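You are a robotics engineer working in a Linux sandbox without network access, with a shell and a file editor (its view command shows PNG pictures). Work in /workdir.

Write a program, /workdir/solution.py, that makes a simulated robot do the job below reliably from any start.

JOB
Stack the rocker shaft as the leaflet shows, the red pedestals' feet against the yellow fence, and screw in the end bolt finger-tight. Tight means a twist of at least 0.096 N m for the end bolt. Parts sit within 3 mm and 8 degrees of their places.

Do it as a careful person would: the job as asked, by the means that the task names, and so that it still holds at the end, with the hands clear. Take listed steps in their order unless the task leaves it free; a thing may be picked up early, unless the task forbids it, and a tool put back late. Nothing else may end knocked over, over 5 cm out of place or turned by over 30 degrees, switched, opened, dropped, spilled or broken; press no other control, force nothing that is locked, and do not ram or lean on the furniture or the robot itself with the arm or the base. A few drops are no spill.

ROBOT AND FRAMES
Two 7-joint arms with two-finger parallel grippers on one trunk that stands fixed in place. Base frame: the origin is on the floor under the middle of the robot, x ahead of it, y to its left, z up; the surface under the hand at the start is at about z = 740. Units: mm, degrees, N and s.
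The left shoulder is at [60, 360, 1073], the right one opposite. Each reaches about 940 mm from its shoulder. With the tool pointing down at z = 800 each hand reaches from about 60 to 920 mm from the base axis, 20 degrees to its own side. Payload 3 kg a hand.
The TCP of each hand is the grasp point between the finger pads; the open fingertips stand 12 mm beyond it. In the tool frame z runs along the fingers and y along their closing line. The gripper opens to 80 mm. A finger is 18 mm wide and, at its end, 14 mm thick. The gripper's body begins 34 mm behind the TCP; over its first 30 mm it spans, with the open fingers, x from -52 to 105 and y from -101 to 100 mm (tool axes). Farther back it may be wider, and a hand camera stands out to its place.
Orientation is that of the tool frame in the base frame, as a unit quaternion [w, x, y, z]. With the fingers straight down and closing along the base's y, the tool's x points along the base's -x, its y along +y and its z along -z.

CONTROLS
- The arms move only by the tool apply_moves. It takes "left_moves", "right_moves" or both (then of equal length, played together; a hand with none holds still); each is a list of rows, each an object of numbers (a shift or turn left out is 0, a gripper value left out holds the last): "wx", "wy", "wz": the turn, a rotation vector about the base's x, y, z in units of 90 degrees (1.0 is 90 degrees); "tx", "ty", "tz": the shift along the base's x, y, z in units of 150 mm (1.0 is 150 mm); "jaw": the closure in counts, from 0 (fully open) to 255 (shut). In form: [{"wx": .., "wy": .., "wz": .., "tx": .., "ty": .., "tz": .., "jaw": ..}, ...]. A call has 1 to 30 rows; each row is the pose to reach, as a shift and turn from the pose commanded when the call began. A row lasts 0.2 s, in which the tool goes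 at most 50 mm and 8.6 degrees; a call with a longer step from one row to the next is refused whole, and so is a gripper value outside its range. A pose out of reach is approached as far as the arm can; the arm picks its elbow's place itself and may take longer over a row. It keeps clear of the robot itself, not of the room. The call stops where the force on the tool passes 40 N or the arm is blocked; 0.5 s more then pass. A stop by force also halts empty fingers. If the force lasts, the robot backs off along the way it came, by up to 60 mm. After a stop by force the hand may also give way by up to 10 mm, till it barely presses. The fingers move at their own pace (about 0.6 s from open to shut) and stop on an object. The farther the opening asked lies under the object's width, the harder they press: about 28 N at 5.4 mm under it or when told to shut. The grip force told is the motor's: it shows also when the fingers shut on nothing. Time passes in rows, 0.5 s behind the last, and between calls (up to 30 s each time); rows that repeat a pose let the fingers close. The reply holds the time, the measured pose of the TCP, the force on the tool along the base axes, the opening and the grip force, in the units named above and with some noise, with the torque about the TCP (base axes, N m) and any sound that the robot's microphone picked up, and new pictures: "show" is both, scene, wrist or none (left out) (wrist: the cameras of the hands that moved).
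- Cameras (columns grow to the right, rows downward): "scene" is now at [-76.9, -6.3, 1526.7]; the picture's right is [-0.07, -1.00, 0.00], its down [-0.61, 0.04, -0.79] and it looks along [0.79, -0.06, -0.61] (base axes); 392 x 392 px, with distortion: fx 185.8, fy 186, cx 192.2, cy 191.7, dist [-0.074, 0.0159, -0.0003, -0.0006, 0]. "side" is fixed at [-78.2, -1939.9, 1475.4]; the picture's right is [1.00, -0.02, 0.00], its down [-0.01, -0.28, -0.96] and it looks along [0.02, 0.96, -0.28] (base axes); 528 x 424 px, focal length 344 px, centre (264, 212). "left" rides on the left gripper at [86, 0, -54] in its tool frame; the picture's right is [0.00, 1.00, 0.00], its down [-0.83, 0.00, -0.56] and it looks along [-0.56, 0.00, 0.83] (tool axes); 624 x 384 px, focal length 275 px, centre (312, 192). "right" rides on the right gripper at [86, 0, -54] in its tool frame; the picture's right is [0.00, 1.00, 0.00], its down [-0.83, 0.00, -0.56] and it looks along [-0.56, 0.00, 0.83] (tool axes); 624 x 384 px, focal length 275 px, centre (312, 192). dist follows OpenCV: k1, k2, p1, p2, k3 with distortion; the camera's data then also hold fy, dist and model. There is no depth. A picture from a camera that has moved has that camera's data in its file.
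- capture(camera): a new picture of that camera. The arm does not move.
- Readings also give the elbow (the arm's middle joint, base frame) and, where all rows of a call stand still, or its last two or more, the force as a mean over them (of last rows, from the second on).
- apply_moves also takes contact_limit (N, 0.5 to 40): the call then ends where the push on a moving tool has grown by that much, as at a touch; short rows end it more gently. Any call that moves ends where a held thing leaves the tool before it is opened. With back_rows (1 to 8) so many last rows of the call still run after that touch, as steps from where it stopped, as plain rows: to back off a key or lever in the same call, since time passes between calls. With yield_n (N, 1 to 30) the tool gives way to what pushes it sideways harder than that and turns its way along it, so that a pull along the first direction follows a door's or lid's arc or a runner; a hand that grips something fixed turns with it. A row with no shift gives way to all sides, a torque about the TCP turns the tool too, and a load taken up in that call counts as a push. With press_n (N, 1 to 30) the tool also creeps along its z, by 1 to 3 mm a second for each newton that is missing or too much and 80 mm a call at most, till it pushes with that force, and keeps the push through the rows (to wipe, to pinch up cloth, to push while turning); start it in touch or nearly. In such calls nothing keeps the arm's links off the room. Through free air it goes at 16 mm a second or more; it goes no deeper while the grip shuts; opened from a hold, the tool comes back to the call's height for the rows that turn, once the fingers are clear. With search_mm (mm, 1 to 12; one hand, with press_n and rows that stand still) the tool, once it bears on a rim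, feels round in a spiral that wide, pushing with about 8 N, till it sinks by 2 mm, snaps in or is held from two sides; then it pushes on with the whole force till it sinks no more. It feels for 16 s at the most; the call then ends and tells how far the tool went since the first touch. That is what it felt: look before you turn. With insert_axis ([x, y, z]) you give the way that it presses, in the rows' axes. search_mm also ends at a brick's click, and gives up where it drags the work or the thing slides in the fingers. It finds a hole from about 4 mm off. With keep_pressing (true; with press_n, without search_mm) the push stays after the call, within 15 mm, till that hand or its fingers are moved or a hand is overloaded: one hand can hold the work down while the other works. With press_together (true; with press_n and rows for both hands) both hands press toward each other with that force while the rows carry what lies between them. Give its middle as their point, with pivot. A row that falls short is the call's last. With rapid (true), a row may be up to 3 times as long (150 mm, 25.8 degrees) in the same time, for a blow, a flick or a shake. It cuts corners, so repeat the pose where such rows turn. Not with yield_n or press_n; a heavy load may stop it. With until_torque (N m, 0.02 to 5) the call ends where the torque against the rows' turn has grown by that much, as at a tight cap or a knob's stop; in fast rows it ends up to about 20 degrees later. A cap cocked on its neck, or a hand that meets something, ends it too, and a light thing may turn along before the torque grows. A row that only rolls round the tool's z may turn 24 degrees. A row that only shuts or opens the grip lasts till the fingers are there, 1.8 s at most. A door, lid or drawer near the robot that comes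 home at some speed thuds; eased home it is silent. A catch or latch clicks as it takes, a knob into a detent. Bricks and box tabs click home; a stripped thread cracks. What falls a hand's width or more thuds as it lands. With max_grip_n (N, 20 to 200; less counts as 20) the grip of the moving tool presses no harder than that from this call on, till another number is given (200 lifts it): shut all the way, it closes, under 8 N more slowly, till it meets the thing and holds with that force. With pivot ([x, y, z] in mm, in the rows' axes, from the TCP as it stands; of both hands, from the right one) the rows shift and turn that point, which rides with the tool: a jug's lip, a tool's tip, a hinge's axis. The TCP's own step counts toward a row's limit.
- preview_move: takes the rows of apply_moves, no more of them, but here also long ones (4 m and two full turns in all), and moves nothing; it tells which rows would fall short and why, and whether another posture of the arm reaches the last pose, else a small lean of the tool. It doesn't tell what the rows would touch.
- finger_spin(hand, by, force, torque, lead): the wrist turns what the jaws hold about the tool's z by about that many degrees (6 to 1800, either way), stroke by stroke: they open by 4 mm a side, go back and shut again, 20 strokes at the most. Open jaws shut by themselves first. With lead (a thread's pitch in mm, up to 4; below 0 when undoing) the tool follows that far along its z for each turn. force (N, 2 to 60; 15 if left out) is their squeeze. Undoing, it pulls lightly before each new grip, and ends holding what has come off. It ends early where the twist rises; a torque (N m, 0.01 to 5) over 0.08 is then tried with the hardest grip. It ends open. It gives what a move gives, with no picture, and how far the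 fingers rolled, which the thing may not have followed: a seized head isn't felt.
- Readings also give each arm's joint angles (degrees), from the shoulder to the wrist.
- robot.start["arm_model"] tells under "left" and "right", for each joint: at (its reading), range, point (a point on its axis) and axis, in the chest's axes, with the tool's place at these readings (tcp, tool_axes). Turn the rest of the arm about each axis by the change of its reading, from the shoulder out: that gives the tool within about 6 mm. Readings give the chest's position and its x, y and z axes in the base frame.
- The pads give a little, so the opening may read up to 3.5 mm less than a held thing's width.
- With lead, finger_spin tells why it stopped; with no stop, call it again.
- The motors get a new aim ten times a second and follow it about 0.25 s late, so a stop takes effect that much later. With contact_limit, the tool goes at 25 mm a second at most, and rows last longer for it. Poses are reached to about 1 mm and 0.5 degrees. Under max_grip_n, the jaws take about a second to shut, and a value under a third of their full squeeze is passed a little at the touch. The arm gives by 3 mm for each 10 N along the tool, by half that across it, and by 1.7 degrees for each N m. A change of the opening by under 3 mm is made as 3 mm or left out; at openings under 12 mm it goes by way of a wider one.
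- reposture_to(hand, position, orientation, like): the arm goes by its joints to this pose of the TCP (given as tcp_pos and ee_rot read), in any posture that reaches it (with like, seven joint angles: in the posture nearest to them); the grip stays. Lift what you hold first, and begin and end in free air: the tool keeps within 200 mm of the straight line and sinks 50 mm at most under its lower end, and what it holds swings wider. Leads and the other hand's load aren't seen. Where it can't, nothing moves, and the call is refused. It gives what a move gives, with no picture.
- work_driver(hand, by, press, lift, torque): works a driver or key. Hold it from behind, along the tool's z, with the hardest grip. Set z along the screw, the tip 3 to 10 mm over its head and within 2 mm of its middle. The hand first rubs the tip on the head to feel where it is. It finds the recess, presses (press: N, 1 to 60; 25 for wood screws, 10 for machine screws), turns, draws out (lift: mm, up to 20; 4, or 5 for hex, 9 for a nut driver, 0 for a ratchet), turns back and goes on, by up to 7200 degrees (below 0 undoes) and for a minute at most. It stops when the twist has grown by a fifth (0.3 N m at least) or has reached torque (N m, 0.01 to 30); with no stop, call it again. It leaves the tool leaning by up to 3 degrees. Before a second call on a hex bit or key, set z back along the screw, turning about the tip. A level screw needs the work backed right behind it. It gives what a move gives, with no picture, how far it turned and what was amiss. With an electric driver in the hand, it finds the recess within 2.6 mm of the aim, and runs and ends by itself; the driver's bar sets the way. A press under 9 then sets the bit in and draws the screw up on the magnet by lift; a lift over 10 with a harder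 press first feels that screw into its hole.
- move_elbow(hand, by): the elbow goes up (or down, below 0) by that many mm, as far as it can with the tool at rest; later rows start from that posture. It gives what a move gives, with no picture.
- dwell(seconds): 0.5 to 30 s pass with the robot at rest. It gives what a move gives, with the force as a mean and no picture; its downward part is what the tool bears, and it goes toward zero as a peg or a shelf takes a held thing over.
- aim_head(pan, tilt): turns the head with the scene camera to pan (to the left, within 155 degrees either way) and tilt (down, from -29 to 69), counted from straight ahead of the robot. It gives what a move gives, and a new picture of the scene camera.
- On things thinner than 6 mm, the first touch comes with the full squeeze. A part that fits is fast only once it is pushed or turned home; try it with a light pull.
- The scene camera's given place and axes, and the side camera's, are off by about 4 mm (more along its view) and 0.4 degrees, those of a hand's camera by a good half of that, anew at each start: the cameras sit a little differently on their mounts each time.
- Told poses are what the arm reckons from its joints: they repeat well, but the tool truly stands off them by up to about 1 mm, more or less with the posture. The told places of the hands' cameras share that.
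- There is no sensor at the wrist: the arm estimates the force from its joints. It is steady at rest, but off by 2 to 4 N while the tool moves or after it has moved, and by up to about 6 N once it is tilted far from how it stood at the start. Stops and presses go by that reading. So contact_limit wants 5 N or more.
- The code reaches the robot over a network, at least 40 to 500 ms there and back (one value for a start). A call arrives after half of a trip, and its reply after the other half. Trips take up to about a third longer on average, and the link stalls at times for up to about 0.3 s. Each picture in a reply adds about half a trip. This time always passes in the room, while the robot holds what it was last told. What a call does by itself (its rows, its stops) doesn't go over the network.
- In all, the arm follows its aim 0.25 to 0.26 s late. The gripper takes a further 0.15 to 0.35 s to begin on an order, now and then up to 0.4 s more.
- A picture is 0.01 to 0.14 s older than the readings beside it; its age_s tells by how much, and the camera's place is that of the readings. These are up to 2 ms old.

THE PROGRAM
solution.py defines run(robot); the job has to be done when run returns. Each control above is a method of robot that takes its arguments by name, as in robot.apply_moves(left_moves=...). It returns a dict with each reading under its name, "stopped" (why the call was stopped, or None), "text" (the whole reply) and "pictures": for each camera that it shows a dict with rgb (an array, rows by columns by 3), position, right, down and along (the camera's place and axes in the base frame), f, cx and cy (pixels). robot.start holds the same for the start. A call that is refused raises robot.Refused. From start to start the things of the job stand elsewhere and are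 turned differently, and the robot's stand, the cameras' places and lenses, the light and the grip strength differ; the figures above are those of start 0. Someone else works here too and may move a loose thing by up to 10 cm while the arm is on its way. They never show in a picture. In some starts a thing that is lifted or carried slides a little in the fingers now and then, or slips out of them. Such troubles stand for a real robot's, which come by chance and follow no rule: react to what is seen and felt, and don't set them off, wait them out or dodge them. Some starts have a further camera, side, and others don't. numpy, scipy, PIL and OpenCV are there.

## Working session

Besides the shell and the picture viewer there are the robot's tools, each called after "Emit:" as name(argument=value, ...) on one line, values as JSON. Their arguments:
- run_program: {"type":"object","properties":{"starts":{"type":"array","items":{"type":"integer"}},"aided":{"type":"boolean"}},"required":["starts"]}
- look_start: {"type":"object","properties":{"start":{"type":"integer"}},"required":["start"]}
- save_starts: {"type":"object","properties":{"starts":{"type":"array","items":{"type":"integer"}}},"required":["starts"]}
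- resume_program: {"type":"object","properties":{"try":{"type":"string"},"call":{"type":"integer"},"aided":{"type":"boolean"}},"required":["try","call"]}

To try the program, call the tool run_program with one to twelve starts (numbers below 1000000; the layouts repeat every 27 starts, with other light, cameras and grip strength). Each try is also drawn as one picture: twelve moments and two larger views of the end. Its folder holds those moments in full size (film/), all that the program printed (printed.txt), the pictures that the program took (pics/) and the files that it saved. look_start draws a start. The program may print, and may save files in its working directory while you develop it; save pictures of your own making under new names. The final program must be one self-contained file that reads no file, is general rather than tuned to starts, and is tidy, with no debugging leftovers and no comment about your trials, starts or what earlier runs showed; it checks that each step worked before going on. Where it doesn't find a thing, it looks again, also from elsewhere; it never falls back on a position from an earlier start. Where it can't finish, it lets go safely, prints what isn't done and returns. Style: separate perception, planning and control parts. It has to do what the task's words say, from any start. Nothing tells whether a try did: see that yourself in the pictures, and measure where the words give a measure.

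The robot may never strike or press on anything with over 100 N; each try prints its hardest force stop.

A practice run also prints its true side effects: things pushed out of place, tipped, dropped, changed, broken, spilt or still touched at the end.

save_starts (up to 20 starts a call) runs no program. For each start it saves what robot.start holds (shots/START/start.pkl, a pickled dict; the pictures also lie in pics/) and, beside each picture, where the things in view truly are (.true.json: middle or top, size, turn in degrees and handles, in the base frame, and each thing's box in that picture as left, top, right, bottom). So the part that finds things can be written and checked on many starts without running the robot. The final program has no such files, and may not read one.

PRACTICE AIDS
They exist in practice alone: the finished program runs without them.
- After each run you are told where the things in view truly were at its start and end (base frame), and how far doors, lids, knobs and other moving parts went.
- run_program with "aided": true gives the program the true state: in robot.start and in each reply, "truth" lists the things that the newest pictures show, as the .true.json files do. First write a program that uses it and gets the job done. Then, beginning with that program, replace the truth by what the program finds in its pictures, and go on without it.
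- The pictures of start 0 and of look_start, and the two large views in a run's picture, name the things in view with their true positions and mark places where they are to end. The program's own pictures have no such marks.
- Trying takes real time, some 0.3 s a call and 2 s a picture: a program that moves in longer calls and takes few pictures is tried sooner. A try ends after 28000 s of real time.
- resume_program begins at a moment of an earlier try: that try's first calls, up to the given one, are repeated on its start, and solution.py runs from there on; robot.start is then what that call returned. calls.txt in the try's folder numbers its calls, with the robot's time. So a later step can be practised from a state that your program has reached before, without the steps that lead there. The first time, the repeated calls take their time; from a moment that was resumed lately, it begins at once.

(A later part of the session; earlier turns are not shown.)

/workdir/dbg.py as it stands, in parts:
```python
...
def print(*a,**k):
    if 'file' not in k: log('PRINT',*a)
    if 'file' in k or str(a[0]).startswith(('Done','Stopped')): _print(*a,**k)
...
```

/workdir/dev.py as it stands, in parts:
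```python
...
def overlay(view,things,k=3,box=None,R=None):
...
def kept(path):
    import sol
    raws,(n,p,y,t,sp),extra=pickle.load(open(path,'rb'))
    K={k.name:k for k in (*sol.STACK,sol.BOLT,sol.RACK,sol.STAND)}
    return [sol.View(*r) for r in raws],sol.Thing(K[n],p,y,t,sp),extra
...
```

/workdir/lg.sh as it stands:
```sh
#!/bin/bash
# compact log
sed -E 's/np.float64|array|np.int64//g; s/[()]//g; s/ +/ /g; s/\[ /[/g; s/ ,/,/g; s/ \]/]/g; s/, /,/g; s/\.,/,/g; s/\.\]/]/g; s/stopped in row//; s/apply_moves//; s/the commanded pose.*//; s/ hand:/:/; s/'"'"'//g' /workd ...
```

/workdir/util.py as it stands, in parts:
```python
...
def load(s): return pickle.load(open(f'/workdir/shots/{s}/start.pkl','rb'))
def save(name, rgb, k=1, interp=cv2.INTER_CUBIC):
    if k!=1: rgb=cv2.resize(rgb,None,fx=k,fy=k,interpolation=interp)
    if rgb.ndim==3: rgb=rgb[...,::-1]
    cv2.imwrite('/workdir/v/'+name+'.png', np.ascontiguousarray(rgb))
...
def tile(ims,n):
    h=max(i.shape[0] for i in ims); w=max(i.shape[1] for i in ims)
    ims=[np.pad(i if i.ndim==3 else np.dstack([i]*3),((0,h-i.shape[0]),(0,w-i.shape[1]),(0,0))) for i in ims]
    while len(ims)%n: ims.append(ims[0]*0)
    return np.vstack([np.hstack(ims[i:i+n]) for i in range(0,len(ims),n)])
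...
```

```bash
cd /workdir && ./lg.sh 030_start21 | sed -n '/^\[306 /,/^\[484 /p' | grep -vE "table#" | cut -c1-200; cat > t37.py <<'E'
from dev import *
from sol import *
import sys
run=sys.argv[1]; ims=[]
for k in sys.argv[2:]:
    f=glob.glob(f'runs/{run}/{int(k):03d}_*.pkl')[0]; V,t,_=kept(f)
    ims.append(overlay(V[-1],[t],3,R=(80,70)))
save('a',tile(ims,3) if len(ims)>3 else np.hstack(ims))
E
grep -n "def tile" -A8 util.py
```

```text
[306 921] ACTION 7 copper ring stack,right,copper ring,[522,-146,772,120,0,0],room 30,open 36,None 1s
[317 948] hand#60 s0.41 copper ring [0.2,-0.1,-1.8],1.7,-9.7 w 21.8 true tilt 34
[327 971] shaft#61 copper ring s0.50 [-1.6,0.2,4.2],0.0 true [0.6,0,0.5],104.0,0
[328 973] shaft#62 copper ring s0.52 [-2.2,0.3,5.7],0.0 true [0.6,0,0.5],104.0,0
[328 973] PRINT copper ring: it isnt seen on its seat
[344 1016] SURVEY#63 True 13 [709.7 -100. 740] 0.1 {left: [710.1,-99.9,1020.7],right: [709.4,-100,1021.5]} [end bolt,[581,-290,754],0.0]
[344 1016] ACTION 7 copper ring stack,right,copper ring,[521,-146,767.2,120,0,0],room 30,open 36,None 1s
[356 1059] PRINT copper ring: the fingers didnt close on it
[372 1106] SURVEY#66 True 13 [709.7 -100. 740] 0.1 {left: [710.1,-99.9,1020.7],right: [709.4,-100,1021.5]} [end bolt,[581,-290,754],0.0]
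[372 1106] ACTION 7 copper ring stack,right,copper ring,[547.5,-188.3,772,120,0,0],room 30,open 36,None 1s
[385 1154] hand#69 s0.41 copper ring [-0.1,0.3,-2.2],-0.8,-11.4 w 21.6 true tilt 34
[392 1172] stop  8 [703.3 -99.9 902.8] [0.9 -1.2 2.5] 21.6  4 right: the force on the tool changed by as much as was asked; the commanded 
[395 1177] shaft#70 copper ring s0.39 [-1.7,0.2,8.7],1.3 true [0.6,0,0.5],104.0,0
[396 1179] shaft#71 copper ring s0.39 [-1,-0.1,7.8],-0.0 true [0.6,0,0.5],104.0,0
[396 1179] PRINT copper ring: it isnt seen on its seat
[412 1222] SURVEY#72 False 12 [709.7 -100. 740] 0.1 {left: [710.1,-99.9,1020.7],right: [709.4,-100,1021.5]} [end bolt,[581,-290,754],0.0]
[419 1258] SURVEY#73 False 12 [709.7 -100. 740] 0.1 {left: [710.1,-99.9,1020.7],right: [709.4,-100,1021.5]} [end bolt,[581,-290,754],0.0]
[419 1258] ACTION 8 brass banjo stack,right,brass banjo,[791,-486,753.5,-6,0,0],room 30,open 40,None 0s
[432 1306] hand#76 s0.08 brass banjo [3,-0.7,-4.2],-11.1,-11.1 w 25.5 true tilt 35
[432 1306] PRINT brass banjo: it has slid in the fingers
[445 1334] ACTION 8 brass banjo stack,right,brass banjo,[434,-195.2,753.5,190.3,0,0],room 30,open 40,None 0s
[453 1355] hand#80 s0.42 brass banjo [0,0.1,-0.1],0.9,1.1 w 25.5 true tilt 34
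[463 1376] shaft#81 brass banjo s0.48 [-0.1,0.1,7.1],-9.6 true [1,-0,5.5],-8.0,0
[464 1378] shaft#82 brass banjo s0.45 [0,0,7.1],-7.5 true [1,-0,5.5],-8.0,0
[464 1378] PRINT brass banjo: it isnt seen on its seat
[477 1416] SURVEY#83 False 11 [709.7 -100. 740] 0.1 {left: [710.1,-99.9,1020.7],right: [709.4,-100,1021.5]} []
[484 1463] SURVEY#84 True 12 [709.7 -100. 740] 0.1 {left: [710.1,-99.9,1020.7],right: [709.4,-100,1021.5]} [end bolt,[580.5,-290.5,754],0.0]
52:def tile(ims,n):
53-    h=max(i.shape[0] for i in ims); w=max(i.shape[1] for i in ims)
54-    ims=[np.pad(i if i.ndim==3 else np.dstack([i]*3),((0,h-i.shape[0]),(0,w-i.shape[1]),(0,0))) for i in ims]
55-    while len(ims)%n: ims.append(ims[0]*0)
56-    return np.vstack([np.hstack(ims[i:i+n]) for i in range(0,len(ims),n)])
57-from scipy.spatial.transform import Rotation as Rot
58-np.set_printoptions(suppress=True,linewidth=170)
59-a_=np.radians(34.2); M0=np.array([[0,-np.cos(a_),-np.sin(a_)],[1,0,0],[0,-np.sin(a_),np.cos(a_)]]); P0=np.array([85.3,0,-53.8])
60-E0=dict(right=np.array([.72,1.32,-6.88,0,.04,.02]),left=np.array([.42,-.79,.85,-.17,.03,-.39]))
```

View /workdir/runs/030_start21/film.png

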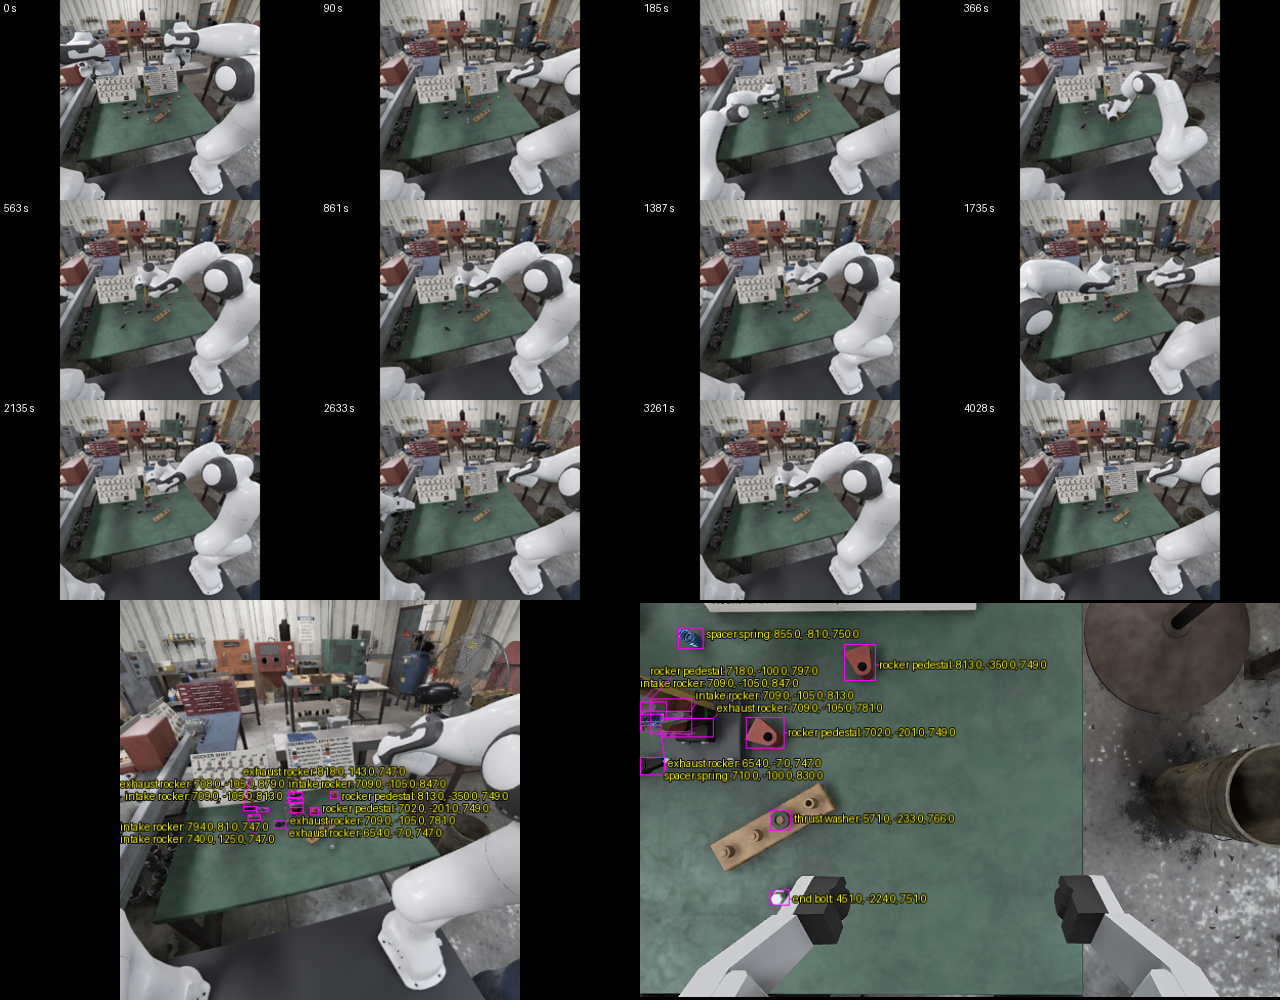

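```bash
cd /workdir && cat > t38.py <<'E'
from dev import *
import sys
for k in (1,51,63,72,73,84,87,90,100):
    raws,_,_=pickle.load(open(glob.glob(f'runs/030_start21/{k:03d}_survey.pkl')[0],'rb'))
    print('survey',k)
    for r,h,_ in raws:
        if h=='left' or k in(1,73): print('  ',h,np.round(r[h+'_tcp_pos']),np.round(r[h+'_joint angles']),np.round(r[h+'_elbow']))
E
python t38.py
```

```text
survey 1
   left [ 520.  200. 1058.] [  12.  -20.    5.  153.  -32.   16. -134.] [  30.  359. 1398.]
   left [ 690.  200. 1058.] [  11.    7.    3.  123.  -26.   18. -144.] [ 179.  333. 1376.]
   left [ 660.   60. 1068.] [  21.   10.    6.  116.  -36.   28. -125.] [ 185.  302. 1369.]
   left [ 640.  -97. 1060.] [  30.   26.   13.   91.  -30.   48. -122.] [ 233.  239. 1322.]
   left [ 700.  -97. 1060.] [  29.   35.   13.   76.  -29.   52. -127.] [ 269.  224. 1284.]
   right [ 520. -200. 1057.] [   9.  -20.    9.  153.  -30.   16. -135.] [  29. -352. 1398.]
   right [ 690. -200. 1057.] [   7.    7.    6.  123.  -28.   18. -143.] [ 180. -336. 1376.]
   right [ 660.  -60. 1067.] [  18.   10.   10.  116.  -38.   28. -123.] [ 186. -305. 1369.]
   right [ 640. -100. 1060.] [  13.    7.   12.  119.  -22.   33. -139.] [ 170. -316. 1377.]
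   right [ 700. -100. 1060.] [  12.   16.   12.  107.  -22.   36. -142.] [ 216. -309. 1355.]
survey 51
   left [ 520.  200. 1058.] [  -4.  -22.   24.  154.  -13.   13. -147.] [  17.  324. 1395.]
   left [ 689.  201. 1058.] [ -15.    8.   28.  123.  -36.   19. -138.] [ 184.  352. 1375.]
   left [ 660.   60. 1069.] [  -2.   12.   31.  115.  -45.   30. -119.] [ 196.  322. 1368.]
   left [ 640.  -99. 1061.] [  14.   30.   34.   90.  -42.   52. -116.] [ 259.  264. 1314.]
   left [ 700.  -99. 1061.] [  16.   39.   32.   75.  -43.   56. -122.] [ 291.  249. 1275.]
survey 63
   left [ 520.  200. 1058.] [  -6.  -22.   27.  154.   -9.   13. -151.] [  15.  318. 1394.]
   left [ 690.  201. 1058.] [ -19.    9.   32.  122.  -36.   19. -137.] [ 185.  356. 1375.]
   left [ 660.   60. 1068.] [  -5.   12.   34.  115.  -46.   31. -119.] [ 198.  326. 1367.]
   left [ 641.  -99. 1061.] [  10.   31.   39.   89.  -46.   54. -115.] [ 265.  270. 1311.]
   left [ 700.  -99. 1060.] [  13.   40.   36.   75.  -46.   58. -120.] [ 296.  254. 1272.]
survey 72
   left [ 520.  200. 1058.] [  -6.  -22.   26.  154.   -9.   13. -150.] [  16.  319. 1394.]
   left [ 690.  200. 1058.] [ -17.    9.   31.  122.  -34.   20. -139.] [ 185.  354. 1375.]
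   left [ 660.   60. 1068.] [  -4.   12.   33.  115.  -44.   30. -120.] [ 198.  325. 1367.]
   left [ 640. -100. 1061.] [  11.   31.   38.   89.  -44.   54. -115.] [ 265.  268. 1310.]
   left [ 700. -100. 1060.] [  14.   40.   35.   74.  -45.   58. -121.] [ 296.  252. 1272.]
survey 73
   right [ 520. -201. 1058.] [   2.  -20.   17.  154.  -21.   14. -141.] [  23. -337. 1397.]
   right [ 689. -201. 1057.] [  -4.    8.   18.  123.  -32.   18. -140.] [ 182. -344. 1376.]
   right [ 660.  -61. 1068.] [   7.   11.   21.  115.  -42.   29. -121.] [ 191. -313. 1368.]
   right [ 641. -101. 1060.] [   2.    7.   24.  119.  -24.   33. -137.] [ 173. -323. 1377.]
   right [ 700. -101. 1060.] [   3.   16.   22.  107.  -27.   37. -139.] [ 221. -321. 1354.]
   left [ 520.  200. 1058.] [  -6.  -22.   26.  154.   -9.   13. -150.] [  16.  319. 1394.]
   left [ 690.  200. 1058.] [ -17.    9.   31.  122.  -34.   20. -139.] [ 185.  354. 1375.]
   left [ 660.   60. 1068.] [  -4.   12.   33.  115.  -44.   30. -120.] [ 198.  325. 1367.]
   left [ 640. -100. 1061.] [  11.   31.   38.   89.  -44.   54. -115.] [ 265.  268. 1310.]
   left [ 700. -100. 1060.] [  14.   40.   35.   74.  -45.   58. -121.] [ 296.  252. 1272.]
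   left [ 440.  401. 1059.] [  -2.  -44.   -6.  172.    1.   17. -189.] [ -98.  363. 1359.]
   left [ 720.  401. 1068.] [   9.    8.  -12.  122.   12.   16. -193.] [ 186.  358. 1374.]
   left [ 439.   41. 1058.] [  19.  -18.   24.  147.  -34.   28. -110.] [  24.  337. 1397.]
   right [ 440. -401. 1057.] [  -1.  -43.   -8.  173.   -3.   16. -185.] [ -98. -369. 1359.]
   right [ 720. -400. 1067.] [  12.    8.  -15.  122.   12.   16. -193.] [ 186. -355. 1374.]
   right [ 439.  -40. 1058.] [  21.  -18.   22.  147.  -36.   29. -108.] [  28. -339. 1397.]
survey 84
   left [ 520.  201. 1058.] [  19.  -19.   -2.  152.  -36.   17. -132.] [  35.  371. 1398.]
   left [ 690.  201. 1058.] [  19.    7.   -5.  124.  -23.   17. -146.] [ 177.  328. 1376.]
   left [ 660.   61. 1068.] [  28.   10.   -1.  116.  -34.   27. -126.] [ 181.  296. 1369.]
   left [ 640.  -99. 1061.] [  36.   26.    7.   91.  -26.   47. -125.] [ 226.  230. 1322.]
   left [ 701.  -99. 1061.] [  33.   35.    7.   76.  -24.   51. -130.] [ 263.  216. 1285.]
   left [ 440.  401. 1058.] [  11.  -45.  -26.  171.  -32.   20. -167.] [-103.  429. 1348.]
   left [ 720.  400. 1068.] [  43.   12.  -46.  121.   29.   19. -206.] [ 189.  321. 1371.]
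   left [ 439.   41. 1058.] [ 56. -16. -12. 145. -50.  35. -99.] [  68.  380. 1399.]
survey 87
   left [ 520.  200. 1058.] [  48.  -22.  -30.  150.  -54.   24. -119.] [  57.  425. 1393.]
   left [ 690.  201. 1058.] [  51.    9.  -37.  124.  -10.   16. -156.] [ 170.  304. 1375.]
   left [ 660.   61. 1068.] [  65.   13.  -39.  117.  -19.   24. -137.] [ 163.  263. 1367.]
   left [ 640.  -99. 1061.] [  64.   28.  -28.   92.   -4.   44. -136.] [ 187.  185. 1318.]
   left [ 700.  -99. 1060.] [  56.   37.  -25.   77.   -0.   48. -142.] [ 228.  171. 1280.]
   left [ 440.  400. 1058.] [  31.  -56.  -47.  167.  -62.   34. -146.] [-105.  531. 1297.]
   left [ 720.  401. 1068.] [ 107.  -24. -109.  119.  -46.   24. -153.] [ 181.  484. 1350.]
   left [ 440.   40. 1058.] [ 75. -18. -30. 144. -56.  39. -95.] [  92.  401. 1395.]
survey 90
   left [ 520.  200. 1058.] [  69.  -29.  -50.  148.  -67.   33. -111.] [  81.  481. 1376.]
   left [ 690.  200. 1058.] [  71.   13.  -57.  124.    5.   16. -167.] [ 163.  273. 1371.]
   left [ 660.   60. 1068.] [  86.   19.  -60.  118.    0.   22. -150.] [ 143.  223. 1358.]
   left [ 641.  -99. 1061.] [  79.   34.  -48.   92.   12.   45. -146.] [ 161.  152. 1304.]
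   left [ 701.  -99. 1060.] [  68.   42.  -42.   77.   16.   49. -150.] [ 208.  143. 1267.]
   left [ 442.  394. 1058.] [  41.  -64.  -54.  166.  -72.   44. -140.] [ -95.  582. 1256.]
   left [ 720.  399. 1068.] [ 101.  -40.  -98.  116.  -67.   36. -141.] [ 182.  552. 1307.]
   left [ 439.   40. 1058.] [ 94. -24. -48. 143. -64.  46. -90.] [ 126.  430. 1385.]
survey 100
   left [ 520.  200. 1058.] [  69.  -29.  -50.  148.  -67.   34. -110.] [  82.  481. 1375.]
   left [ 690.  200. 1058.] [  72.   13.  -58.  124.    4.   16. -165.] [ 163.  271. 1370.]
   left [ 660.   60. 1068.] [  86.   20.  -61.  118.    0.   23. -149.] [ 141.  220. 1357.]
   left [ 640. -100. 1060.] [  79.   34.  -46.   91.   10.   45. -144.] [ 162.  153. 1304.]
   left [ 701. -100. 1060.] [  68.   43.  -43.   76.   16.   50. -149.] [ 207.  140. 1265.]
   left [ 442.  397. 1058.] [  43.  -66.  -56.  166.  -75.   47. -138.] [ -94.  594. 1242.]
   left [ 720.  399. 1068.] [ 101.  -46.  -95.  116.  -73.   40. -139.] [ 184.  571. 1290.]
   left [ 439.   40. 1058.] [100. -26. -52. 143. -67.  49. -89.] [ 141.  442. 1379.]
```

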